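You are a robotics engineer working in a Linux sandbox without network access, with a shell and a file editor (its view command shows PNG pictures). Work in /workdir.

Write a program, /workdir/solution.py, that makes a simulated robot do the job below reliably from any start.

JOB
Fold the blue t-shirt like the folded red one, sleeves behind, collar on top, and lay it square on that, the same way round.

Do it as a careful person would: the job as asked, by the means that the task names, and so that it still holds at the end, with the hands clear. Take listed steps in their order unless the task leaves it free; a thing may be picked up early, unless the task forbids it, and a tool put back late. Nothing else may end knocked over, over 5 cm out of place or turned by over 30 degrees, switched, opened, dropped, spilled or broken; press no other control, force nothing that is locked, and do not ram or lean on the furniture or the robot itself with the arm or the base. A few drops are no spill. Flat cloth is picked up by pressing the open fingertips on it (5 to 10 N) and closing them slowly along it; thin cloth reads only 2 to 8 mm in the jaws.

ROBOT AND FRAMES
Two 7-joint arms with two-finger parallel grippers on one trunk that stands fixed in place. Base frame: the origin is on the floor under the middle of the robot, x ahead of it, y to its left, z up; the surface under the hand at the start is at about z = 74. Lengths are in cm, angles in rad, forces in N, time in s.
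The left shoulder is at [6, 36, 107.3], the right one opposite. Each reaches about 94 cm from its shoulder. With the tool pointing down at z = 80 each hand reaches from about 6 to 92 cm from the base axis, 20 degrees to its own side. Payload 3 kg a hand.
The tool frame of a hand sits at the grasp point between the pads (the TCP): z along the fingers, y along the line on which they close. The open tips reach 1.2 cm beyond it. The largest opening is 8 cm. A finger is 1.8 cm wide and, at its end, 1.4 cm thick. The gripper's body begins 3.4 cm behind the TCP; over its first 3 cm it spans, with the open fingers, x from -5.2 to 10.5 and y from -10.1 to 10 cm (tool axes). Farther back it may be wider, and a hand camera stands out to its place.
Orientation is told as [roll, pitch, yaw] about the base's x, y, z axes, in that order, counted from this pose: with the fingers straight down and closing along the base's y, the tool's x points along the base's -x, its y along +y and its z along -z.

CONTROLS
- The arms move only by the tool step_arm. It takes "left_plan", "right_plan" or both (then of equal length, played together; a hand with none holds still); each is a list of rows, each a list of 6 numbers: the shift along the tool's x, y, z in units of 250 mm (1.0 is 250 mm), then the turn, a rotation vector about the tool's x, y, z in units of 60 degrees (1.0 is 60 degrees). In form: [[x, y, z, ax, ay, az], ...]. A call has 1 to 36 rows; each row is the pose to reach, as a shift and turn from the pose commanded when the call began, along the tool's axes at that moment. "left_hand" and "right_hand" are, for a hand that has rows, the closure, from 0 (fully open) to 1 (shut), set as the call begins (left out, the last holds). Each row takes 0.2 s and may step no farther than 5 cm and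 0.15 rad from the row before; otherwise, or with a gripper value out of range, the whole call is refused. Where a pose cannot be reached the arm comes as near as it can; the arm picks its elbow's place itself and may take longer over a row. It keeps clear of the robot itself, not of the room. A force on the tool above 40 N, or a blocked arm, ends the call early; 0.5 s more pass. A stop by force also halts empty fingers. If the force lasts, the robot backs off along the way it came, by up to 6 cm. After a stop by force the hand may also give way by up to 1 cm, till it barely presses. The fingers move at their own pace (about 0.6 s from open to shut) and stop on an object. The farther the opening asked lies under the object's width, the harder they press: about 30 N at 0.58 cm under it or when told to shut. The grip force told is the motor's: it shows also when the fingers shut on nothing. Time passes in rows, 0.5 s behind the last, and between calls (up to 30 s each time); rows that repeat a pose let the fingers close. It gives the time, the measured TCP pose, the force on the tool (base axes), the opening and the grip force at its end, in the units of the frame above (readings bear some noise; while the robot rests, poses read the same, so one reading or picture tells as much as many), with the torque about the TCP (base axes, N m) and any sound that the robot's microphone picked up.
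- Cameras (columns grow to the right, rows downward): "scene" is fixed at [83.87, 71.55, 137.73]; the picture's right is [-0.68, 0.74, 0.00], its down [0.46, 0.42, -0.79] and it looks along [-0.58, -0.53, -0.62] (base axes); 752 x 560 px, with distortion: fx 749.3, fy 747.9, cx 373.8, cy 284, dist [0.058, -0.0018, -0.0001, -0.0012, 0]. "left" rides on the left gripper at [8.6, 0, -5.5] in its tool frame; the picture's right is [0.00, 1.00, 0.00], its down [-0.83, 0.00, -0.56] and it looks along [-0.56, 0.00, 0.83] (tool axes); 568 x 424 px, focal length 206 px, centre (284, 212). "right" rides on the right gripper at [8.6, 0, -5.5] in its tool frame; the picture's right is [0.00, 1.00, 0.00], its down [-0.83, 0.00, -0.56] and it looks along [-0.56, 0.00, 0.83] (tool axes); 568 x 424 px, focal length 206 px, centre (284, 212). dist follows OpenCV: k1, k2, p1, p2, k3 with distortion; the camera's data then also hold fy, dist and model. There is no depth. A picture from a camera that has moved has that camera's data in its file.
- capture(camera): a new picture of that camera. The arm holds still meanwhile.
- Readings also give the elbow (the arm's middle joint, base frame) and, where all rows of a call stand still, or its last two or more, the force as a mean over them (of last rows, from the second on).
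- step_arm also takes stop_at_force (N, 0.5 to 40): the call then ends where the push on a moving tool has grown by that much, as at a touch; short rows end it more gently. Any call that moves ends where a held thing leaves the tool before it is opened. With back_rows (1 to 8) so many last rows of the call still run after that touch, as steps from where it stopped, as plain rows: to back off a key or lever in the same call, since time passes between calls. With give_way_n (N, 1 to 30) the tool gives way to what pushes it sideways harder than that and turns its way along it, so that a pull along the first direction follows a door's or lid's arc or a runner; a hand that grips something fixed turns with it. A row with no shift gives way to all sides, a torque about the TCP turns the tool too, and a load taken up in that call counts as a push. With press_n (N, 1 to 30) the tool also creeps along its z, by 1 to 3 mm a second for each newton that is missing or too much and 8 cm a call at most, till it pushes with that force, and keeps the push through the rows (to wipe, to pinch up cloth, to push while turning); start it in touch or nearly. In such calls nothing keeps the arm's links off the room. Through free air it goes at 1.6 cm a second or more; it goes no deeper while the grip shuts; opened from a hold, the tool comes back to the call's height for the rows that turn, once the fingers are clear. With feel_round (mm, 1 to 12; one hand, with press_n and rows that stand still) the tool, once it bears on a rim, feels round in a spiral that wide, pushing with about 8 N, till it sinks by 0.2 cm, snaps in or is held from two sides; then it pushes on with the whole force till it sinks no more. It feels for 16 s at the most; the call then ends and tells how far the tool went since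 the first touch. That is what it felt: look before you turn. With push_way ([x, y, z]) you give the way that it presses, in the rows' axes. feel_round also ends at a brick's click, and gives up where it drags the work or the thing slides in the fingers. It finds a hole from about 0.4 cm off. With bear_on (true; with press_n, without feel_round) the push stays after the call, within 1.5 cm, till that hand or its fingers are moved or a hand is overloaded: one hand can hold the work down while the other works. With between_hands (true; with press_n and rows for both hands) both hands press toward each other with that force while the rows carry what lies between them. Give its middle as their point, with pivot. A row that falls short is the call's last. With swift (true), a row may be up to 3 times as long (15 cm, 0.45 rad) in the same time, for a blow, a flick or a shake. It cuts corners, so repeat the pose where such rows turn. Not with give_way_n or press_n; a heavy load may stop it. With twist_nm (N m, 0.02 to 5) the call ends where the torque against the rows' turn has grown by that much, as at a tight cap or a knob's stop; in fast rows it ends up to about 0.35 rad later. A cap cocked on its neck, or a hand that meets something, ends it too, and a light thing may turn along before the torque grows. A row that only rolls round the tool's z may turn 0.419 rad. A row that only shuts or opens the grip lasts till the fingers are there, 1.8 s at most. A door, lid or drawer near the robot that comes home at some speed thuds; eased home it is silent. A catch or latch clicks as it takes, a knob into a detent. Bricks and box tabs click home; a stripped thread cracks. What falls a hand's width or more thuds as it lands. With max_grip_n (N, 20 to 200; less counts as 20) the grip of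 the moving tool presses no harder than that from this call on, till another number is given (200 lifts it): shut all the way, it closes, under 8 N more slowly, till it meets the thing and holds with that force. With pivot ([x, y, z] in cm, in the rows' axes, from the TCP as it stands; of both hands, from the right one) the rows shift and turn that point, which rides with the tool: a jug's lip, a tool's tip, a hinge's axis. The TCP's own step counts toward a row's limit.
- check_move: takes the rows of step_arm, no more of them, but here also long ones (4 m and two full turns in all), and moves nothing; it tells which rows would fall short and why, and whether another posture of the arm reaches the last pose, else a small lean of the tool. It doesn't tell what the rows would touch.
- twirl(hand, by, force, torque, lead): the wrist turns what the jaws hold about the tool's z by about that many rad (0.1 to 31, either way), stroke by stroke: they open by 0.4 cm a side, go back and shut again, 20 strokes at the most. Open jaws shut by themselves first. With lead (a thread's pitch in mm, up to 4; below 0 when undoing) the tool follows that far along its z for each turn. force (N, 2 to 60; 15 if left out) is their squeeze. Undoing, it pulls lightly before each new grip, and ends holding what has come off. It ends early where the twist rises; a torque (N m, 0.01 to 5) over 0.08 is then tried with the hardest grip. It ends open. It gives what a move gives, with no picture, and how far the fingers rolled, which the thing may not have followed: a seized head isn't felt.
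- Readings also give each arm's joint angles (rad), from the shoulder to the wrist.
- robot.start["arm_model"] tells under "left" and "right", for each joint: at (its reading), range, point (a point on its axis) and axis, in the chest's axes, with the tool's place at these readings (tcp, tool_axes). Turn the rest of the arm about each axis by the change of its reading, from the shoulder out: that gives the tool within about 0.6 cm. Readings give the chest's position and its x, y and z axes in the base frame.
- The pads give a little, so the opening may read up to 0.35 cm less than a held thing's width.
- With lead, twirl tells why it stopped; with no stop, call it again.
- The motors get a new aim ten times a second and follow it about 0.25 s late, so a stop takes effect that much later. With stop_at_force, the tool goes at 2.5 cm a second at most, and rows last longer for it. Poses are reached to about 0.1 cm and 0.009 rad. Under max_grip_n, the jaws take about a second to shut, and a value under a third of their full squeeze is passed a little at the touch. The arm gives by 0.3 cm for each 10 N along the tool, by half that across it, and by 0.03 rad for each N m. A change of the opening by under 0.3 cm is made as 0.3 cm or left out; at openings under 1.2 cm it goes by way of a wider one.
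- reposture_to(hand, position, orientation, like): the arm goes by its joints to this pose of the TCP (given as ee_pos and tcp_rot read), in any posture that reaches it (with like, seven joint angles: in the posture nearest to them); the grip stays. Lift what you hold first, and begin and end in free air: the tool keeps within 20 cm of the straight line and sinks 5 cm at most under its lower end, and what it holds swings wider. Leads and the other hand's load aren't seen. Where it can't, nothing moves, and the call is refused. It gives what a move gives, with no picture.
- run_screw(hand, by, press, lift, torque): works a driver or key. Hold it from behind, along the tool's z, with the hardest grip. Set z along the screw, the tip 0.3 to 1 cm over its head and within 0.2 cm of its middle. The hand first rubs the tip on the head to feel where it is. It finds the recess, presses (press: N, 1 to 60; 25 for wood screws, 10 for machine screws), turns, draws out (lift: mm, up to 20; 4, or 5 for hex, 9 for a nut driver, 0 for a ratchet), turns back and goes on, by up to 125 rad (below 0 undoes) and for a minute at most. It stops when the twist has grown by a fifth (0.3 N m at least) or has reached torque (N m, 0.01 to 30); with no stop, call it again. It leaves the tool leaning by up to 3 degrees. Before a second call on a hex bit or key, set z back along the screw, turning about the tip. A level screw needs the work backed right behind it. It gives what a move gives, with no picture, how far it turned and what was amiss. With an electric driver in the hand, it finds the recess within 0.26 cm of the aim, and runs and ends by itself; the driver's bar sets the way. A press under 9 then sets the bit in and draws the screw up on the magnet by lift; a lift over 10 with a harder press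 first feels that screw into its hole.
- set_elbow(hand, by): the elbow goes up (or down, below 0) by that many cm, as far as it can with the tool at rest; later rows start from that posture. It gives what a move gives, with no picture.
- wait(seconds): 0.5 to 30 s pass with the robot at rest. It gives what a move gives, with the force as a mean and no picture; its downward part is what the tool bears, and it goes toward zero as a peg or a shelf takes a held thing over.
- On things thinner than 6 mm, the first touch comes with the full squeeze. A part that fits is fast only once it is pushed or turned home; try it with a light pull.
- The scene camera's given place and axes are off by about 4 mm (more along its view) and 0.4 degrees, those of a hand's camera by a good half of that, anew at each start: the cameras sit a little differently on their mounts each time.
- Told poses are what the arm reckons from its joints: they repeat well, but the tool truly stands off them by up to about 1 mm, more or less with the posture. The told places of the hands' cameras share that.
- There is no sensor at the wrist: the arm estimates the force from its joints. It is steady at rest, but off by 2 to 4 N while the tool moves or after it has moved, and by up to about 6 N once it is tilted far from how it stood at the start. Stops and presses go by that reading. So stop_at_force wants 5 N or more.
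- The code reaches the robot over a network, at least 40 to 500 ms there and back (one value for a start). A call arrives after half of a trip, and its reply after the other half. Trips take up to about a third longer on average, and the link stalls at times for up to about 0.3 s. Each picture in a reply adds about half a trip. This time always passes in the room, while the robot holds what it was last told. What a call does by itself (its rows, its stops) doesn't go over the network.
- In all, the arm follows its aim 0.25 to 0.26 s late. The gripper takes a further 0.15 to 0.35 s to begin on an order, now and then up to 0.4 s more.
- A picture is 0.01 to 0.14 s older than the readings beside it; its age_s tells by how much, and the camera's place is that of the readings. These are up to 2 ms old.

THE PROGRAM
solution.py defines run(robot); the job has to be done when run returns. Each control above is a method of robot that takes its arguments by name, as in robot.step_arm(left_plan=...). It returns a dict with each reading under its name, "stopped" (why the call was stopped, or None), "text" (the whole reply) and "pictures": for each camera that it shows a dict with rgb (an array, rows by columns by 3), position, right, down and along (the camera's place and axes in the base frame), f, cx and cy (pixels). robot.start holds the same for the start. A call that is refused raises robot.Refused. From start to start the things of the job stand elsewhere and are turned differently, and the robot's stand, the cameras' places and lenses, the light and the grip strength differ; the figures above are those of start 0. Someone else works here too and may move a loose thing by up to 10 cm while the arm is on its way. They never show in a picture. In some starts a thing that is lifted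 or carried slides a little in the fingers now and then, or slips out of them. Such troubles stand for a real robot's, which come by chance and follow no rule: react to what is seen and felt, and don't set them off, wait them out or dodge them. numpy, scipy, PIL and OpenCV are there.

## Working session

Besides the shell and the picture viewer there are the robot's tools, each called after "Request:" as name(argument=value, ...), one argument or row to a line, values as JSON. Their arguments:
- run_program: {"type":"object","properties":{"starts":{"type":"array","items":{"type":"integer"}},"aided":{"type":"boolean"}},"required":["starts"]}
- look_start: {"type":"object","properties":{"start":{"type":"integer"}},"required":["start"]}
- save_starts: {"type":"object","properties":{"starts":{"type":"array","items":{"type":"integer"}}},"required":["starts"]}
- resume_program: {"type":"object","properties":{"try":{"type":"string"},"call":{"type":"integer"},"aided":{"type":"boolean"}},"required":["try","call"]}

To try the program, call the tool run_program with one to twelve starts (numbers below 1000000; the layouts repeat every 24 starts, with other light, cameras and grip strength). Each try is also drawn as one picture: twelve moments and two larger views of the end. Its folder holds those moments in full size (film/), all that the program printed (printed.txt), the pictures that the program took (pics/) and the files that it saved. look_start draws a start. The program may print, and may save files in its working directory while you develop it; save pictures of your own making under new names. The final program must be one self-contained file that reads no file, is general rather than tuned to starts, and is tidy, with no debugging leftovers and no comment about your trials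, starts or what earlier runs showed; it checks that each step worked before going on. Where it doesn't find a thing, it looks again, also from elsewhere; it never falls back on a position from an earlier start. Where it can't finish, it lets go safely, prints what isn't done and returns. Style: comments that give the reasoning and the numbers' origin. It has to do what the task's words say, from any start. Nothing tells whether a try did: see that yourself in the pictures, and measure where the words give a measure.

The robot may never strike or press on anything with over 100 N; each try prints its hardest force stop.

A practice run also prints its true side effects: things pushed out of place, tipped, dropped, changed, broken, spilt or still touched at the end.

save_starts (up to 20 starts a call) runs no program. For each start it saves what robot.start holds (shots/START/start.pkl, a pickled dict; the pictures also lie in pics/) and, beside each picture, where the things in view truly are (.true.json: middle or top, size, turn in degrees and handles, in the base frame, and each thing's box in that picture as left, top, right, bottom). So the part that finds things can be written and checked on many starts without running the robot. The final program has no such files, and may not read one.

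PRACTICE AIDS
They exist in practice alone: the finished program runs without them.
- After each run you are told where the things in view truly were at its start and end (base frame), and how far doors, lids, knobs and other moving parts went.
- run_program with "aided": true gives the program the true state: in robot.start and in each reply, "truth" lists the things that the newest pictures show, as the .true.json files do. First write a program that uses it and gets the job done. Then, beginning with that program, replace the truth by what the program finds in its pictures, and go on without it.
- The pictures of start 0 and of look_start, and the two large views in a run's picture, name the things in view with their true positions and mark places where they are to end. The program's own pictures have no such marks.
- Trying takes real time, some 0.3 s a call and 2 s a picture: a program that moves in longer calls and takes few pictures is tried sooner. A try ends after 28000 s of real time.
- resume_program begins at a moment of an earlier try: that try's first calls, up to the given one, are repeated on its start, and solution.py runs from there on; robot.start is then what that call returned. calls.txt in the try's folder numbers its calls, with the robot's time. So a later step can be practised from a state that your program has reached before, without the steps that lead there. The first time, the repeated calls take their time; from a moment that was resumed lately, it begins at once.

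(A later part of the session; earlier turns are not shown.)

```bash
cd /workdir && sed -n 420,800p solution.py
```

```text
    inside it or ends in two right angles. Either will do: a blurred picture hides the seam.
    A stretch on the left needs more: that is where a side lies when the left hand held a sleeve.
    """
    ring = outline(mask)
    count, facing = len(ring), normals(ring, 4)
    smooth = np.mean([np.roll(ring, k, 0) for k in range(-2, 3)], axis=0)
    light = np.log(plan_view(picture, z, smooth - np.arange(0.2, 2.7, 0.2)[:, None, None] * facing)[0].sum(2) + 10)
    light = np.mean([np.roll(light, k, 1) for k in range(-5, 6)], axis=0)
    seam = np.clip((np.minimum(light[:-6], light[6:]) - light[3:-3]).max(0) / 0.06, 0, 1)  # 6 % darker
    bend = -(np.roll(normals(ring, 3), 4, 0) * np.roll(normals(ring, 3), -4, 0)).sum(1)
    corners = np.nonzero((bend == np.max([np.roll(bend, k) for k in range(-5, 6)], axis=0)) & (bend > -0.65))[0]
    best, hem = 1.95, None  # a straight edge alone scores 1.2
    for i in corners:
        for j in corners:
            steps, length, along = (j - i) % count, norm(ring[j] - ring[i]), unit(ring[j] - ring[i])
            if 24 < length < 34 and 0.5 * steps < 1.35 * length:
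                inner, beyond = np.arange(i + 4, i + steps - 3) % count, np.arange(6, 26)
                square = min((way_out * facing[(end + way_out * beyond) % count] @ along > 0.94).mean()
                             for end, way_out in ((i, -1), (j, 1)))
                score = (1.2 * (abs(facing[inner] @ along) < 0.26).mean() + 1.2 * seam[inner].mean() + square
                         - 0.05 * abs(length - 29.5) - 0.4 * max(facing[inner, 1].mean(), 0))
                if score > best:
                    best, hem = score, (ring[i], ring[j], -unit(facing[inner].mean(0)))
    return hem


# The flat shirt's left half, as measured in a plan view: the edge that begins at each corner,
# the corner's distance s down from the collar's tips and v from the middle line.
HALF = [("collar", 1.4, 0.0), ("collar", 0.0, 4.8), ("shoulder", 1.0, 6.0), ("shoulder", 4.3, 13.0),
        ("sleeve", 10.7, 23.8), ("sleeve", 18.4, 19.2), ("side", 17.5, 15.6), ("hem", 42.5, 15.5), ("hem", 42.5, 0.0)]
LENGTH, HALF_WIDTH = HALF[-2][1:]
CORNERS = np.array([(-s, v) for _, s, v in HALF] + [(-s, -v) for _, s, v in HALF[-2:0:-1]])
PATTERN, _edge = resample(CORNERS, 1.0)
PATTERN_PART = np.array([name for name, _, _ in HALF[:-1] + HALF[-2::-1]])[_edge]
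PATTERN_NORMALS = normals(PATTERN, 1)


class Shirt:
    """The flat shirt's pattern, fitted to those stretches of the mask's outline that match it."""

    def __init__(self, mask, origin, angle):
        self.mask, self.ring = mask, outline(mask)
        facing = normals(self.ring, 3)
        for gate in (3.0, 2.0, 1.5, 1.0, 1.0, 0.8, 0.8):
            p, n = origin + turned(PATTERN, angle), turned(PATTERN_NORMALS, angle)
            gap = norm(p[:, None] - self.ring, axis=2) + 9 * (n @ facing.T < 0.87)  # within 30 degrees
            self.hit = gap.min(1) < gate
            q, p, n = self.ring[gap.argmin(1)][self.hit], p[self.hit], n[self.hit]
            if len(p) < 8:
                break
            lever = p - p.mean(0)
            slopes = np.c_[n, (lever[:, 0] * n[:, 1] - lever[:, 1] * n[:, 0]) / 15]
            step = np.linalg.solve(slopes.T @ slopes + 0.3 * np.eye(3), slopes.T @ ((q - p) * n).sum(1))
            origin, angle = p.mean(0) + step[:2] + turned(origin - p.mean(0), step[2] / 15), angle + step[2] / 15
        self.place(origin, angle)
        body = np.zeros(MAP, np.uint8)
        cv2.fillPoly(body, [np.round(to_cell(origin + turned(CORNERS, angle))).astype(np.int32)], 1)
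        self.stray = area(mask & ~grown(body, 1.0))

    @classmethod
    def find(cls, mask):
        """Pairs of like-facing outline and pattern points vote for a place at every turn."""
        ring, guesses = outline(mask), []
        facing, middle = normals(ring, 3), PATTERN.mean(0)
        for angle in rad(np.arange(0, 360, 6)):
            i, j = np.nonzero(turned(PATTERN_NORMALS, angle) @ facing.T > 0.97)
            votes, xs, ys = np.histogram2d(*(ring[j] - turned(PATTERN[i] - middle, angle)).T,
                                           bins=[c + np.arange(-40, 41) for c in ring.mean(0)])
            votes = cv2.GaussianBlur(votes, (0, 0), 1.0)
            a, b = np.unravel_index(votes.argmax(), votes.shape)
            guesses.append((votes.max(), np.array([xs[a], ys[b]]) + 0.5 - turned(middle, angle), angle))
        fits = [cls(mask, origin, angle) for _, origin, angle in sorted(guesses, key=lambda g: -g[0])[:16]]
        return max(fits, key=lambda fit: fit.hit.sum() - 0.1 * fit.stray)

    def place(self, origin, angle):
        self.origin, self.angle, self.up, self.left = origin, wrap(angle), way(angle), across(way(angle))

    def centre_strip(self):
        """Once both sides are folded under, the middle line is taken from the two long edges."""
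        for _ in range(2):
            slope, offset = np.polyfit(np.arange(8, 37), (self.edge(1, 8, 36) - self.edge(-1, 8, 36)) / 2, 1)
            self.place(self.at(self.tips()[:, 0].mean(), offset), self.angle - np.arctan(slope))

    def at(self, s, v):
        return self.origin - s * self.up + v * self.left

    def own(self, xy):
        d = np.asarray(xy) - self.origin
        return np.stack([-d @ self.up, d @ self.left], -1)

    def shows(self, part, side=0, below=0.0):
        """The share of that part's edge which the outline follows."""
        return self.hit[(PATTERN_PART == part) & (PATTERN[:, 1] * side >= 0) & (-PATTERN[:, 0] >= below)].mean()

    def hem_corner(self, side):
        return self.extreme(self.at(LENGTH, side * HALF_WIDTH), side * self.left - self.up)

    def tips(self):
        """(s, v) of the collar's two tips: the outline's highest points either side of the neck."""
        s, v = self.own(self.ring).T
        return np.array([[s[i], v[i]] for i in (np.argmin(s + 99 * (abs(side * v - 5) > 2.5)) for side in (1, -1))])

    def is_flat(self):
        """Body, shoulders and collar lie open; the sleeves may be tucked under, where they go anyway."""
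        return (self.shows("hem") > 0.7 and self.stray < 15 and abs(self.tips()[:, 0]).max() < 2.3
                and all(self.shows("side", side) > 0.6 and self.edge(side, 6, 16).min() > 11.5 for side in (1, -1)))

    def extreme(self, near, direction, within=4.0):
        """The outline's point that lies farthest that way, of those around near."""
        distance = norm(self.ring - near, axis=1)
        points = self.ring[distance < max(within, distance.min() + 1)]
        return points[np.argmax(points @ direction)]

    def edge(self, side, first, last):
        """How far the outline lies from the middle line, at each cm of s from first to last."""
        s, v = self.own(self.ring).T
        return np.array([np.max(side * v[abs(s - at) < 0.6], initial=0.0) for at in np.arange(first, last + 0.1)])


def shows_neckline(picture, top, up, z):
    """Whether the front's deep neckline shows below top, the point between the collar's tips.

    Its seam is a dark curve, 3 to 6 in radius, that dips 5 to 9 below the tips (the back's only 4).
    It is 10 to 19 % darker than the cloth 0.8 above and below; grain and creases make 4 %.
    """
    grid = top - 0.1 * np.arange(100)[:, None, None] * up + 0.1 * np.arange(-60, 61)[:, None] * across(up)
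    light = np.log(plan_view(picture, z, grid)[0].sum(2) + 10)  # in cells of 1 mm, as are the indices below
    dark = np.clip((np.roll(light, 8, 0) + np.roll(light, -8, 0)) / 2 - light, -0.2, 0.2)
    depth, middle, v = np.arange(50, 88)[:, None, None], np.arange(42, 79, 2)[:, None], np.arange(-35, 36)
    return max(dark[depth - v ** 2 // (2 * radius), middle + v].mean(2).max() for radius in (32, 38, 46, 56)) > 0.07


class Pile:
    """The red shirt: middle, direction of its collar, size, and the height of its top."""

    top = TABLE + 4.2  # two folded shirts

    def __init__(self, mask):
        points = GRID[mask]
        middle, (a, b), angle = cv2.minAreaRect(points.astype(np.float32))
        angle = rad(angle) + (np.pi / 2 if b > a else 0)
        along = (points - middle) @ way(angle)
        # The fold fills its end of the rectangle; collar and sloping shoulders leave gaps.
        if (along > along.max() - 1.3).sum() > (along < along.min() + 1.3).sum():
            angle += np.pi
        self.angle = wrap(angle)
        self.up, self.left = way(angle), across(way(angle))
        # The mask misses the shaded, rounded rim and the collar's thin tips.
        self.middle = np.array(middle) + 0.4 * self.up
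        self.length, self.width = max(a, b) + 1.7, min(a, b) + 1.4

    def distance(self, xy):
        """From the pile's rim, with 0.7 allowed for the shirt beneath, which lies a little askew."""
        d = abs(turned(np.asarray(xy) - self.middle, -self.angle)) - [self.length / 2 + 0.7, self.width / 2 + 0.7]
        return norm(np.maximum(d, 0), axis=-1)

    def corners(self):
        return self.middle + turned([(a * self.length / 2, b * self.width / 2) for a in (1, -1) for b in (1, -1)],
                                    self.angle)


# ----------------------------------------------------------------------------------- the job

FLAT, HEAP = TABLE + 0.5, TABLE + 1.5  # heights at which the cloth's outline is seen
TOUCH = TABLE + 1.9                    # TCP height with the tips (1.2 beyond it) on two layers
WIDEST = 47.0                          # the shirt's diagonal (50.5) less what two pinches take up
SPAN = 4.3                             # hands side by side stand this far from the strip's middle
INSET = 0.9                            # side folds lie this far inside the pile's edge: they loosen in the air
MOST_LAYS = 8                          # a shirt that so many lays leave crumpled is shaken out anew
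# Hand, point looked at and distance of three views that together cover all the table within reach.
OVERVIEWS = (("left", (58, 20), 54), ("right", (58, -25), 54), ("left", (66, 38), 50))


def side_by_side(middle, up, half_span, z):
    """Both hands close together across the strip, closing along it.

    Their bodies are 10 thick, so they lean apart by 22 degrees, the cameras on the outside.
    """
    left = across(up)
    return {hand: pose(middle + SIDE[hand] * half_span * left, z, heading(up) - SIDE[hand] * np.pi / 2,
                       -SIDE[hand] * rad(22) * left) for hand in HANDS}


class Job:
    def __init__(self, robot):
        self.robot, self.arms = robot, Arms(robot)
        self.edge = self.wall = self.pile = self.hem = None
        self.near = self.picture = None  # where the shirt is looked for first; the newest picture
        self.lays = self.misses = 0      # lays since the last shaking out; pinches that caught nothing
        self.by_hem = False              # whether the last lay was by the hem

    # ---- looking

    def look(self, hand, centre, distance, yaw=0.0):
        if not self.arms.holds(OTHER[hand]):
            self.arms.park(OTHER[hand])
        self.arms.fly(hand, camera_pose(hand, centre, distance, yaw))
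        self.picture = self.robot.capture(camera=hand)["pictures"][hand]
        return self.picture

    def search(self, name, colour_mask, z, views):
        """Tries the views, then others all over the table, till one shows the whole thing."""
        views = views + list(OVERVIEWS)
        for _ in range(7):
            if not views:
                break
            hand, centre, distance = views.pop(0)
            picture = self.look(hand, centre, distance)
            mask = colour_mask(picture, z)
            if area(mask) > 60:
                if wholly_seen(mask, picture, z):
                    return mask
                middle = GRID[mask].mean(0)
                views.insert(0, ("left" if middle[1] > -8 else "right", middle, min(distance + 8, 54)))
        raise Setback(f"the {name} shirt was not found")

    def find_pile(self, near):
        """A later look counts only if it shows the same size, so that nothing covers the pile."""
        pile = Pile(self.search("red", red_mask, Pile.top - 0.6, [] if near is None else [("right", near, 34)]))
        if self.pile is None or min(pile.length - self.pile.length, pile.width - self.pile.width) > -1.5:
            self.pile = pile
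        self.arms.ground = lambda xy: np.where(self.pile.distance(xy) < 1, Pile.top, TABLE)

    def find_shirt(self, near, distance=46, z=FLAT):
        return self.search("blue", blue_mask, z, [("left" if near[1] > -8 else "right", near, distance)])

    def survey(self):
        """Finds table, pile and shirt, and picks the place for folding."""
        picture = self.look("left", (54, 20), 54)
        self.edge, self.wall = table_bounds(picture)
        red, blue = red_mask(picture, Pile.top), blue_mask(picture, HEAP)
        self.find_pile(GRID[red].mean(0) if area(red) > 30 else None)
        # Both hands work well along y = 17 with the hem at x = 44.5. The shirt moves left to keep
        # its sleeve (24) or at least its body off the pile, and nearer by as much, for reach.
        rim = self.pile.corners()[:, 1].max()
        y = min(max(17, min(rim + 26, 27), rim + 16.5), self.wall - 37.5)
        self.hem = np.array([max(self.edge + 3, 44.5 - max(y - 17, 0)), y])
        self.arms.berth["left"][1] = max(36, y + 19)
        self.near = GRID[blue].mean(0) if area(blue) > 30 else self.hem + (19, 0)

    # ---- pinching and letting go

    def pinch_pose(self, hand, xy, closing, width, yaw=None, swings=(0, 15, -15, 30, -30), z=TOUCH):
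        """The most upright pose that reaches xy with fingers and body clear, or None.

        The hand leans across its closing line first, which keeps both tips on the cloth.
        """
        out = outward(hand, xy)
        for swing in swings:
            line = turned(closing, rad(swing))
            first = wrap(heading(line) - np.pi / 2, heading(out) if yaw is None else yaw, np.pi)
            tips = xy + np.outer([-1, 1], line) * (width / 2 + 0.7)
            if tips[:, 0].min() < self.edge + 1.5 or (z < Pile.top and self.pile.distance(tips).min() < 1.0):
                continue
            for turn in (first, first - np.pi, first + np.pi):
                for tip in (0, 8, 16):
                    for lean in range(0, 44, 2):
                        p = pose(xy, z, turn, rad(lean) * np.sign(way(turn) @ out) * way(turn)
                                 + rad(tip) * np.sign(line @ out) * line)
                        if reaches(hand, p, 0.5):
                            break
                    if (reaches(hand, p, 0.5) and free_yaw(hand, xy, turn) == turn and self.arms.headroom(p) > 0.8
                            and (p[:3] + BODY @ axes(p).T)[:, 1].max() < self.wall - 2):
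                        return p
        return None

    def hover(self, poses):
        """Brings the hands over their places. The nearer of two passes under the other's forearm,
        so it stops short and low, and comes in on a straight line with the pinch's first move."""
        first, *others = sorted(poses, key=lambda hand: -poses[hand][0])
        if not self.arms.holds(OTHER[first]):
            self.arms.park(OTHER[first])
        self.arms.fly(first, shifted(poses[first], z=11))
        for hand in others:
            self.arms.fly(hand, shifted(poses[hand], (0, np.clip(SIDE[hand] * 30 - poses[hand][1], -13, 13)), 8))

    def pinch(self, poses, width, slides=None, press=6):
        """Presses the open tips on the cloth (press, in N) and closes them along it.

        With a slide of half the opening one finger stands still and the other gathers the cloth.
        """
        arms, slides = self.arms, slides or {hand: np.zeros(2) for hand in poses}
        arms.go({hand: shifted(p, z=5) for hand, p in poses.items()}, poses, opening=width, speed=15)
        arms.go(arms.now(poses), rest=7, press_n=press)
        # Tips that came down on the bare table, astride the cloth, are eased off it or they jam as they close.
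        low = {hand: shifted(p, z=0.4 if p[2] < TABLE + 1.3 else 0.0) for hand, p in arms.now(poses).items()}
        arms.go(*[{hand: shifted(p, share * slides[hand]) for hand, p in low.items()} for share in (0.3, 0.8, 1)],
                opening=0, rest=2)
        self.check_hold(poses)

    def check_hold(self, hands):
        for hand in hands:
            if not self.arms.holds(hand):
                raise Setback(f"the {hand} hand has no cloth in it")

    def let_go(self, backs, width=4.0):
        """Opens and draws back along the cloth before rising, so that the pinched pleat falls flat."""
        self.arms.go(*[{hand: shifted(self.arms.at[hand], share * back, z) for hand, back in backs.items()}
                       for share, z in ((0, 0), (0, 0), (0.5, 0), (1, 0), (1.3, 3), (1.3, 7), (1.3, 11))],
                     opening=width)

    def set_down(self):
        """After a setback: takes what still hangs from the hands to the free part of the table."""
        arms = self.arms
        hands = [hand for hand in HANDS if arms.holds(hand) and arms.at[hand][2] > TABLE + 9]
        self.clear_hands(hand for hand in HANDS if hand not in hands)
        if hands:
            x, y, z = np.mean([arms.at[hand][:3] for hand in hands], axis=0)
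            shift, rise = self.hem + (14, 0) - (x, y), max(TABLE + 42 - z, 0)
            try:
                arms.go(arms.now(hands, (max(shift[0], 0), 0), rise), arms.now(hands, shift, rise),
                        arms.now(hands, shift + (12, 0), TABLE + 8 - z))
            except Setback as setback:
                print("The shirt could not be set down gently:", setback)
            self.clear_hands(hands)

    def withdraw(self, hand):
        """Opens the hand, moves it out sideways and parks it. False if it was held up."""
        arms = self.arms
        try:
            arms.go(arms.now([hand]), opening=5, rest=3)
            rise = max(0.0, TABLE + 12 - arms.at[hand][2])
            aside = np.clip(arms.berth[hand][1] - arms.at[hand][1], -10, 10)
            arms.go(arms.now([hand], z=rise / 2), arms.now([hand], (0, aside), rise))
            arms.park(hand)
            return True
        except Setback as setback:
            print(f"The {hand} hand was held up on its way out: {setback}")
            with suppress(Setback):  # a blocked arm gets free by way of its elbow
                arms.repose(hand, shifted(arms.at[hand], (0, -SIDE[hand] * 2), 3))
            return False

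    def clear_hands(self, hands=HANDS):
        """The nearer hand goes first, from under the other's forearm; one that is held up gets a second turn."""
        hands = sorted(hands, key=lambda hand: self.arms.at[hand][0])
        for _ in range(2):
            hands = [hand for hand in hands if not self.withdraw(hand)]

    # ---- spreading

    def hang(self, x, y, height, yaws):
        """Lifts the cloth between both hands and draws it taut; returns their span."""
        arms = self.arms
        start, chord = arms.now(HANDS), arms.at["left"][:2] - arms.at["right"][:2]
        span, turn = max(norm(chord) - 3, 24), wrap(np.pi / 2 - heading(chord))

        def station(x, span):
            return {hand: pose((x, y + SIDE[hand] * span / 2), TABLE + height, yaws[hand]) for hand in HANDS}

        def rising(share):
            """The hands wheel round their middle: straight ways would bring the wrists together."""
            poses = {hand: p + share * (station(57, span)[hand] - p) for hand, p in start.items()}
            middle = (poses["left"][:2] + poses["right"][:2]) / 2
            half = turned(unit(chord), share * turn) * (norm(chord) + share * (span - norm(chord))) / 2
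            return {hand: np.r_[middle + SIDE[hand] * half, p[2:]] for hand, p in poses.items()}

        arms.go(*[rising(share) for share in (0.25, 0.5, 0.75, 1.0)])
        # Straight moves leave the upper arm swung to where the hand came from, and then the
        # elbow backs into the wall. At x = 57 the upper arm stands upright and is set straight.
        arms.repose("left", arms.at["left"])
        arms.go(station(x, span))
        arms.go(station(x, max(span, WIDEST)), stop_at_force=5)
        self.check_hold(HANDS)
        return arms.at["left"][1] - arms.at["right"][1] - 1.5

    def sweep(self, y, span, yaws, path, speed):
        """Carries the taut edge along a path of (x, height, forward lean in degrees)."""
        self.arms.go(*[{hand: pose((x, y + SIDE[hand] * span / 2), TABLE + z, yaws[hand], (rad(lean), 0))
                        for hand in HANDS} for x, z, lean in path], speed=speed)
        self.check_hold(HANDS)

    def lay_away(self, yaws):
        """The hanging end lands near the robot and the held edge is drawn away over it, past the pile."""
        x, y = max(self.edge, self.hem[0] - 4.5), self.hem[1]
        span = self.hang(x + 4, y, 38, yaws)
        y = max(y, min(self.pile.corners()[:, 1].max() + 4 + span / 2, self.wall - 15 - span / 2))
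        # Each cm that the hands sink they also draw away, so the cloth neither piles up nor drags.
        self.sweep(y, span, yaws, [(x + 3, 33, 0), (x + 9, 28, 0), (x + 20, 18, 0), (x + 32, 7, 0), (x + 36, 3, 0)], 22)
        self.let_go({hand: np.array([1.0, 0.0]) for hand in HANDS})

    def lay_toward(self, yaws):
```

```bash
cd /workdir && sed -n 800,1160p solution.py
```

```text
    def lay_toward(self, yaws):
        """Held by the hem: a swing throws the collar out, and the rest is drawn flat from there."""
        x, y = self.hem
        span, far = self.hang(max(x + 6.5, 46), y, 48, yaws), min(x + LENGTH, 86)
        self.sweep(y, span, yaws, [(far, 45, 0), (far - 10.5, 30, 0), (x + 17.5, 18, 0), (x + 7.5, 7, 10),
                                   (x + 3.5, 3, 15)], 70)
        self.sweep(y, span, yaws, [(x + 1.5, 2.6, 15)], 22)
        self.let_go({hand: np.array([-1.0, 0.0]) for hand in HANDS})
        self.by_hem = True

    def take_two(self, corners, inwards):
        """Pinches two corners; returns the yaws with which they hang untwisted, or None."""
        turn = wrap(np.pi / 2 - heading(corners["left"] - corners["right"]))
        poses = {hand: self.pinch_pose(hand, corners[hand] + 1.3 * inwards[hand], inwards[hand], 4.0,
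                                       -SIDE[hand] * rad(60) - turn) for hand in HANDS}
        if abs(turn) > rad(110) or any(p is None for p in poses.values()):
            return None
        # The links are up to 13 thick; and far to the left, the right hand crowds the left elbow into the wall.
        if arm_gap(poses) < 13 or corners["right"][1] > self.wall - 28:
            return None
        self.hover(poses)
        self.pinch(poses, 4.0, {hand: 1.5 * inwards[hand] for hand in HANDS})
        return {hand: free_yaw(hand, self.hem + (25, SIDE[hand] * 15), poses[hand][3] + turn) for hand in HANDS}

    def lay_by_hem(self, left, right, up):
        """Takes the hem's two corners, each with the hand of that name. False if they are out of reach."""
        along = unit(left - right)
        yaws = self.take_two({"left": left, "right": right}, {hand: unit(up - SIDE[hand] * along) for hand in HANDS})
        if yaws:
            self.lay_toward(yaws)
        return bool(yaws)

    def lay_by_corners(self, mask, left, right):
        """Takes two corners of the outline and lays the shirt away. False if they are out of reach."""
        points, corners = GRID[mask], {"left": left, "right": right}
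        yaws = norm(left - right) > 24 and self.take_two(
            corners, {hand: unit(points[norm(points - c, axis=1) < 5].mean(0) - c) for hand, c in corners.items()})
        if yaws:
            self.lay_away(yaws)
        return bool(yaws)

    def lay_further(self, mask, after_hem):
        """The next lay for a shirt that is spread but not yet flat. False if none can be made."""
        def outermost(*directions):
            return [GRID[mask][np.argmax(GRID[mask] @ direction)] for direction in directions]

        # A hem that curls keeps its curl when it is pinched again; hung from the sleeves it falls straight.
        if after_hem:
            return self.lay_by_corners(mask, *outermost((0.7, 1), (0.7, -1)))
        hem = find_hem(self.picture, mask, FLAT) if area(mask) > 620 else None  # the open shirt covers 1400
        xs, ys = GRID[mask].T
        if not hem and area(mask) > 850 and 26 < np.ptp(ys[abs(xs - xs.min() - 7) < 0.5]) < 36:
            hem = (*outermost((-1, 0.8), (-1, -0.8)), way(0))  # as broad as the hem, with a corner turned in
        if hem:
            (right, left), up = sorted(hem[:2], key=lambda corner: corner @ (0.5, 1)), hem[2]
            along = unit(left - right)
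            # A lay by the hem that turns the shirt over leaves the hem turned up; the sleeves are better then.
            if along @ across(up) > 0 and self.lay_by_hem(left, right, up):
                return True
            if (self.lay_by_corners(mask, *outermost(0.7 * up + along, 0.7 * up - along))
                    or self.lay_by_hem(left, right, up) or self.lay_by_hem(right, left, up)):
                return True
        # Held by a sleeve and the opposite hem corner, the shirt comes to lie as a triangle. Its apex
        # and the end farther from it are both sleeves, or the two corners of one side.
        # Such guesses can go round in a circle, so the fourth takes the other pair and is the last.
        left, apex, right = outermost((0.3, 1), (-1, 0), (0.3, -1))
        on_the_right = (2 * apex[1] - left[1] - right[1] > 14) != (self.lays == 4)
        return self.lays <= 4 and self.lay_by_corners(mask, *((apex, right) if on_the_right else (left, apex)))

    def trail_line(self):
        """Where the hanging end is to land, and the heading from the left hand's last place to there."""
        shoulder = SHOULDER["left"][:2]
        for line in rad(np.arange(-32, -17)):  # straight toward the shoulder, passing the pile with 11 to spare
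            if self.pile.distance(shoulder + np.outer(np.arange(40, 85, 2), way(line))).min() > 11:
                return shoulder + 74 * way(line), line
        return self.hem + (11, -10), rad(-125)  # the pile is in the way: from in front of it to the far left

    def trailed_tip(self, end, line):
        """A place 2 inside the far end of the shirt that the left hand trails."""
        picture = self.look("right", end - (0, 5), 40, heading(outward("right", end)))  # clear of the left arm
        points = GRID[blue_mask(picture, FLAT)]
        if len(points) < 60 * CELLS ** 2:
            raise Setback("the trailed shirt was not seen")
        tip = points[np.argmax(points @ way(line - rad(25)))]
        return tip + 2 * unit(points[norm(points - tip, axis=1) < 5].mean(0) - tip)

    def lay_by_ends(self, places):
        """The left hand shakes the shirt out and trails it; the right one takes the far end.

        False if none of the places, each a point and the way outward, is in the left hand's reach.
        """
        arms, swings = self.arms, (0, 20, -20, 40, -40, 60, -60, 90)
        choices = [(self.pinch_pose("left", xy, out, 4.4, swings=swings, z=TOUCH + 0.8), out) for xy, out in places]
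        choices = [choice for choice in choices if choice[0] is not None]
        if not choices:
            return False
        p, out = choices[self.misses % len(choices)]
        self.misses += 1
        self.hover({"left": p})
        self.pinch({"left": p}, 4.4)
        self.lays = self.misses = 0
        end, line = self.trail_line()
        # Of the two like yaws, the one with the camera's housing out of the right hand's way.
        yaw = free_yaw("left", end - 18 * way(line), wrap(p[3] + line - rad(60) - heading(out), line, np.pi))

        def trail(*path):
            return [{"left": pose(end + r * way(line), TABLE + z, yaw)} for r, z in path]

        # At 54 the longest diagonal hangs free; two jerks shake out what is caught in itself.
        arms.go(arms.now(["left"], z=16), *trail((-4, 54)))
        arms.go(*trail((-4, 44), (-4, 56), (-4, 44), (-4, 56)), speed=62, rest=3)
        arms.go(*trail((0, 48), (10, 47), (6, 40), (-10, 24), (-26, 13)), speed=20)
        self.check_hold(["left"])
        # By a corner the shirt trails 30 or more. A shorter bundle must not come near the table's edge.
        if norm(self.trailed_tip(end, line) - arms.at["left"][:2]) < 25:
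            raise Setback("the shirt hangs by its middle")
        to_edge = (end[0] - self.edge) / max(np.cos(line), 0.1)
        arms.go(*trail((-min(37, to_edge + 2), 11)), speed=20)
        for _ in range(4):
            self.check_hold(["left"])
            p = self.pinch_pose("right", self.trailed_tip(end, line), way(line), 4.4, swings=swings, z=TOUCH + 0.5)
            if p is not None:
                break
            arms.go(arms.now(["left"], z=9))  # this draws the far end nearer
        else:
            raise Setback("the shirt's end is out of reach")
        self.hover({"right": p})
        self.pinch({"right": p}, 4.4)
        self.lay_away({"left": rad(-50), "right": rad(30)})
        return True

    def fetch(self, mask):
        """The right hand carries the shirt to the folding place. False if it cannot be pinched.

        It is taken where it covers the pile, if it does, and straight up, so as not to drag the pile.
        """
        arms, inner = self.arms, opened(mask, 3.0)
        if not inner.any():
            return False
        inner = GRID[inner]
        xy = inner[np.argmin(norm(inner - GRID[mask].mean(0), axis=1) + 9 * self.pile.distance(inner))]
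        z = TOUCH + 0.8 if self.pile.distance(xy) > 1 else Pile.top + 3.5
        p = self.pinch_pose("right", xy, self.pile.up, 5.0, swings=(0, 45, -45, 90), z=z)
        if p is None:
            return False
        self.hover({"right": p})
        self.pinch({"right": p}, 5.0)
        arms.go(arms.now(["right"], z=32), speed=14)
        arms.go(*[{"right": pose(self.hem + (x, -4), TABLE + z, p[3])} for x, z in ((22, 40), (14, 7))])
        self.let_go({"right": np.zeros(2)})
        self.find_pile(self.pile.middle)
        return True

    def collar_shows(self, hand, top, up, z):
        """Looks from close by, 21 above the cloth, so that even a soft lens shows the neckline's seam."""
        return shows_neckline(self.look(hand, top - 4 * up, z + 21 - TABLE), top, up, z)

    def face_up(self, shirt):
        top = shirt.at(*shirt.tips().mean(0))
        return self.collar_shows("left" if top[1] > -8 else "right", top, shirt.up, FLAT + 0.3)

    def in_place(self, shirt):
        """Near enough to the place for folding, with the far shoulder in the left hand's reach."""
        off = shirt.at(LENGTH, 0) - self.hem
        return (abs(off[0]) < 4 and abs(off[1]) < 5 and abs(shirt.angle) < rad(10)
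                and reaches("left", pose(shirt.at(7, -13), TOUCH + 2, 0, (rad(40), 0))))

    def spread(self):
        """Returns the shirt once it lies flat and face up at the place for folding.

        Whichever corner the left hand takes first, one of that side stays in it from lay to lay.
        With the wearer's right side in the left hand the shirt thus ends face up.
        """
        for _ in range(12):  # a heap takes two to five lays
            mask = self.find_shirt(self.near)
            self.near, self.lays = self.hem + (19, 0), self.lays + 1
            if (self.pile.distance(GRID[mask]) == 0).mean() > 0.3 and self.fetch(mask):
                continue
            shirt, places = Shirt.find(mask), []
            hopeful = self.lays <= MOST_LAYS and area(mask) > 500  # under a third of itself, it is a heap
            after_hem, self.by_hem = self.by_hem, False
            if shirt.is_flat():
                side = 1 if self.face_up(shirt) else -1
                if side == 1 and self.in_place(shirt):
                    return shirt
                if hopeful and self.lay_by_hem(shirt.hem_corner(side), shirt.hem_corner(-side), shirt.up):
                    continue
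                out, corner = side * shirt.left, unit(side * shirt.left - shirt.up)
                places = [(shirt.extreme(shirt.at(13, 0) + 20 * out, out, 6) - 2 * out, out),
                          (shirt.hem_corner(side) - 2 * corner, corner)]
            elif hopeful and self.lay_further(mask, after_hem):
                continue
            if not places:
                mask = self.find_shirt(GRID[mask].mean(0), 36, HEAP)
            places += [(root + across(out), turned(out, rad(8))) for root, out in lobes(mask)]
            if not (self.lay_by_ends(places) or self.fetch(mask)):
                raise Setback("no part of the shirt can be pinched")
        raise Setback("the shirt did not come to lie flat")

    # ---- folding

    def fold_under(self, shirt, side, line):
        """Pinches along the line, lifts till side and sleeve hang, and lays the body out over them."""
        arms, out, width = self.arms, side * shirt.left, 3.8
        # Both hands lean forward: that lifts the left forearm and draws the right wrist from under it.
        poses = {"left": pose(shirt.at(7, side * line), TOUCH, shirt.angle, rad(17) * shirt.up),
                 "right": pose(shirt.at(38.5, side * line), TOUCH, shirt.angle, rad(19) * shirt.up)}
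        self.hover(poses)
        self.pinch(poses, width, {hand: -out * (width / 2 - 0.2) for hand in HANDS})
        held = arms.now(HANDS)

        def path(*points):
            """Points are (outward, height, lean inward in degrees); 0.3 apart keeps the fold taut."""
            return [{hand: pose(p[:2] + v * out + SIDE[hand] * 0.3 * shirt.up, TABLE + z, p[3], p[4:] - rad(lean) * out)
                     for hand, p in held.items()} for v, z, lean in points]

        # The sleeve ends 15.5 beyond the line, so it hangs free at 16.5. Going inward leaves the body in place.
        arms.go(*path((-2.5, 6, 0), (-7, 11.5, 0), (-13, 16.5, 0)), speed=14, rest=2)
        self.check_hold(HANDS)
        arms.go(*path((-12, 14, 0), (-8, 9, 3), (-3.5, 4.8, 8), (0.5, 3.2, 14)), speed=14, rest=1)
        arms.go(*path(*[(0.5, 3.2, 14)] * 3, (2.5, 3.2, 14), (4.5, 4, 14), (5.5, 10, 5)), opening=width, speed=14)
        return Shirt(self.find_shirt(shirt.at(22, 0), 42), shirt.origin, shirt.angle)

    def fold(self, shirt):
        """Folds both sides behind and returns the strip."""
        line = self.pile.width / 2 - INSET
        self.lays = MOST_LAYS  # folds that go wrong come out only by shaking
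        shirt = self.fold_under(shirt, -1, line)
        first = shirt.edge(-1, 6, 40)
        if abs(first - line).max() > 2.5 or shirt.shows("side", 1) < 0.5:
            raise Setback("the first side did not fold under cleanly")
        # The second fold makes up for the first one's error, as far as the collar stays in the middle.
        shirt = self.fold_under(shirt, 1, line + np.clip(line - first.mean(), -0.6, 0.6))
        shirt.centre_strip()
        # Stacking adds up to 1 to any error, and the job allows 2.5.
        if (abs(shirt.edge(1, 6, 39) + shirt.edge(-1, 6, 39) - 2 * line).max() > 1.6
                or max(abs(shirt.edge(side, 6, 39) - line).max() for side in (1, -1)) > 1.6
                or abs(shirt.own(shirt.ring)[:, 0].max() - LENGTH) > 3.0):
            raise Setback("the strip is not straight and even")
        return shirt

    # ---- stacking

    def over_pile(self, along, height, stretch):
        """The hands' poses by the pile's middle and top; stretch 1 is the lean that reaches farthest."""
        pile = self.pile
        poses = side_by_side(pile.middle + along * pile.up, pile.up, SPAN + 0.3, pile.top + height)
        forward, aside = stretch * (rad(14) * turned(outward("left", poses["left"]), -pile.angle) + (rad(35), 0))
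        poses["left"][4:] += forward * pile.up + aside * pile.left
        # The right hand mirrors the lean aside, or the cloth hangs askew. Leaning as far forward would
        # straighten its wrist, which then has to spin; instead its tips are set level with the others.
        poses["right"][4:] += 0.25 * forward * pile.up - aside * pile.left
        lead = 1.2 * (axes(poses["left"])[:, 2] - axes(poses["right"])[:, 2])
        poses["right"] = shifted(poses["right"], (lead[:2] @ pile.up) * pile.up, lead[2])
        return poses

    def flick(self):
        """Throws the hanging ends to the pile's far end, which the left hand cannot reach.

        They land 1.5 beyond the hands and 0.8 of the run-up further. The run-up lasts about half
        the cloth's period (0.75 s), and the drop comes as the swing is widest. All stays short of
        full stretch, where the arm is too slow to keep time.
        """
        over, half = self.over_pile, self.pile.length / 2
        far = next((u for u in np.arange(9, -9, -0.25) if reaches("left", over(u, 20, 1)["left"], 1.3)), None)
        if far is None:
            raise Setback("the pile is out of the left hand's reach")
        vigour = min((half + 1.5 - far) / 0.8, 20) / 20
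        self.arms.go(over(far - 20 * vigour, 26, 1 - 0.9 * vigour), speed=16, rest=5)
        self.check_hold(HANDS)
        self.arms.go(over(far - 8 * vigour, 26 - vigour, 1 - 0.45 * vigour), over(far, 26, 1),
                     over(far, 19 - 7 * vigour, 1), over(far - 5 + 3 * vigour, 13 - 6 * vigour, 0.8), speed=74)

    def lay_on_pile(self):
        """Brings the hanging ends down at the pile's far end and draws the fold back to the near one.

        Cloth can be drawn over the pile but not pushed, so the ends have to land a little too far out.
        """
        arms, over, half = self.arms, self.over_pile, self.pile.length / 2
        if reaches("left", over(half, 22, 1)["left"]):
            arms.go(over(half, 26, 0.7), speed=16, rest=4)
            self.check_hold(HANDS)
            path = (0, 21), (2, 18), (6, 15), (11, 11.5), (16, 7)
            arms.go(*[over(half - back, z, 0.7) for back, z in path], speed=12)
        else:
            self.flick()
        # The fold comes to lie 2.4 behind the TCP.
        arms.go(over(3.5 - half, 4.2, 0.5), over(2.4 - half, 3, 0.5), speed=8)
        self.check_hold(HANDS)
        # The open fingers slide off the fold backward, which draws their pleats out, then up and apart.
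        path = (0, 0, 0), (0, 0, 0), (1.5, 0, 0), (3, 0, 0.5), (4, 1, 3), (4, 3, 7), (4, 9, 11)
        arms.go(*[{hand: shifted(arms.at[hand], SIDE[hand] * apart * self.pile.left - back * self.pile.up, z)
                   for hand in HANDS} for back, apart, z in path], opening=5)

    def stack(self, strip):
        """Pinches the strip one pile's length below the collar, with both hands from their own sides."""
        self.find_pile(self.pile.middle)
        arms, middle, z = self.arms, strip.at(self.pile.length, 0), TOUCH + 0.3
        for hand in sorted(HANDS, key=lambda hand: norm(arms.at[hand][:2] - middle)):
            arms.fly(hand, side_by_side(middle, strip.up, SPAN + 9, z + 12)[hand])
        arms.go(side_by_side(middle, strip.up, SPAN, z + 7), opening=6.5)
        self.pinch(side_by_side(middle, strip.up, SPAN, z), 6.5, press=9)
        arms.go(side_by_side(middle, strip.up, SPAN + 0.3, Pile.top + 26), speed=14)
        self.check_hold(HANDS)
        self.lay_on_pile()
        self.near = self.pile.middle

    def pat(self):
        """Presses the air out of the folded shirt, with the open fingertips and 10 N, every 4 or so."""
        arms, pile = self.arms, self.pile

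        def over(along, aside, height):
            return {"right": pose(pile.middle + along * pile.up + aside * pile.left, pile.top + height, pile.angle)}

        arms.fly("right", over(-8.5, 0, 14)["right"])
        for along in (-8.5, -4.5, -0.5, 3.5):
            for aside in (-2.2, 2.2):
                arms.go(over(along, aside, 7.5), over(along, aside, 4.2), opening=7.5, speed=12)
                arms.go(arms.now(["right"]), rest=7, press_n=10)
                arms.go(over(along, aside, 7.5), speed=12)

    def inspect(self):
        """What is amiss with the shirt on the pile, by the job's measures less 0.5 for the camera's error."""
        pile, z = self.pile, Pile.top + 1.0
        picture = self.look("right", pile.middle, 34)
        blue = blue_mask(picture, z)
        if area(blue) < 60:
            return ["it is not on the pile"]
        u, v = turned(GRID[blue] - pile.middle, -pile.angle).T
        over = np.array([[u.max(), -u.min()], [v.max(), -v.min()]]) - [[pile.length / 2], [pile.width / 2]]
        checks = {"it does not line up with the pile": abs(over).max() < 2.0 and area(red_mask(picture, z)) < 70,
                  "its size differs from the pile's": abs(over.sum(1)).max() < 2.0,
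                  "it is not square": area(blue) > 0.85 * np.ptp(u) * np.ptp(v),  # its own shape fills 0.9
                  "a part sticks out": distance_to(opened(blue, 2.0))[blue].max() < 1.5,
                  "its collar does not show in the middle":
                      self.collar_shows("right", pile.middle + u.max() * pile.up, pile.up, z + 0.2)}
        return [fault for fault, passed in checks.items() if not passed]


def run(robot):
    job = Job(robot)
    for _ in range(12):
        try:
            if job.near is None:
                job.survey()
            job.stack(job.fold(job.spread()))
            faults = job.inspect()
            if not faults:
                job.pat()
                faults = job.inspect()
            if not faults:
                break
            print("The shirt has to be done again:", "; ".join(faults))
        except Setback as setback:
            faults = [str(setback)]
            print("Setback:", setback)
            job.lays += 3  # the same lay is not tried over and over
            job.set_down()
    job.clear_hands()
    print("Not done: " + "; ".join(faults) if faults else "Done: the blue shirt lies folded on the red one.")
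```

```bash
cd /workdir && ls runs/064_start215/ runs/064_start215/pics | tail -50; grep -n capture runs/064_start215/calls.txt | head -80 | cut -c1-100
```

```text
293_right.json
293_right.png
307_left.json
307_left.png
309_left.json
309_left.png
319_right.json
319_right.png
321_right.json
321_right.png
335_left.json
335_left.png
351_left.json
351_left.png
366_left.json
366_left.png
382_left.json
382_left.png
397_left.json
397_left.png
399_left.json
399_left.png
408_right.json
408_right.png
410_right.json
410_right.png
424_left.json
424_left.png
439_left.json
439_left.png
454_left.json
454_left.png
456_left.json
456_left.png
468_left.json
468_left.png
470_left.json
470_left.png
481_left.json
481_left.png
485_right.json
485_right.png
499_right.json
499_right.png
501_right.json
501_right.png
529_right.json
529_right.png
531_right.json
531_right.png
4:4 5.8 s capture
7:7 12.5 s capture
10:10 19.7 s capture
12:12 21.3 s capture
21:21 43.1 s capture
23:23 44.6 s capture
36:36 77.3 s capture
38:38 79.1 s capture
47:47 106.2 s capture
49:49 107.7 s capture
62:62 142.7 s capture
76:76 182.2 s capture
92:92 222.1 s capture
94:94 224.7 s capture
103:103 252.1 s capture
105:105 253.5 s capture
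118:118 283.9 s capture
132:132 319.3 s capture
146:146 354.6 s capture
161:161 394.9 s capture
176:176 433.1 s capture
178:178 435.5 s capture
189:189 460.6 s capture
191:191 462.9 s capture
202:202 490.5 s capture
205:205 497.6 s capture
219:219 535.6 s capture
221:221 537.3 s capture
223:223 539.1 s capture
232:232 562.5 s capture
235:235 569.5 s capture
237:237 571.1 s capture
246:246 593.2 s capture
248:248 594.6 s capture
261:261 630.6 s capture
263:263 632.4 s capture
272:272 656.1 s capture
274:274 657.5 s capture
287:287 688.5 s capture
302:302 731.0 s capture
316:316 766.4 s capture
331:331 803.2 s capture
345:345 838.3 s capture
347:347 840.8 s capture
356:356 869.1 s capture
358:358 870.5 s capture
371:371 905.9 s capture
385:385 939.7 s capture
400:400 975.5 s capture
402:402 978.1 s capture
413:413 1003.2 s capture
415:415 1004.7 s capture
426:426 1031.6 s capture
429:429 1038.9 s capture
443:443 1075.4 s capture
445:445 1077.1 s capture
472:472 1123.3 s capture
474:474 1124.9 s capture
```

```bash
cd /workdir && python3 -c "
import cv2, numpy as np
d='runs/064_start215/pics/'
ims=[cv2.imread(d+n+'.png') for n in ('229_left','231_left','264_right','266_right','499_right','501_right')]
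cv2.imwrite('/tmp/b.png', np.vstack([np.hstack(ims[:3]),np.hstack(ims[3:])]))
"
```

```text
(no output)
```

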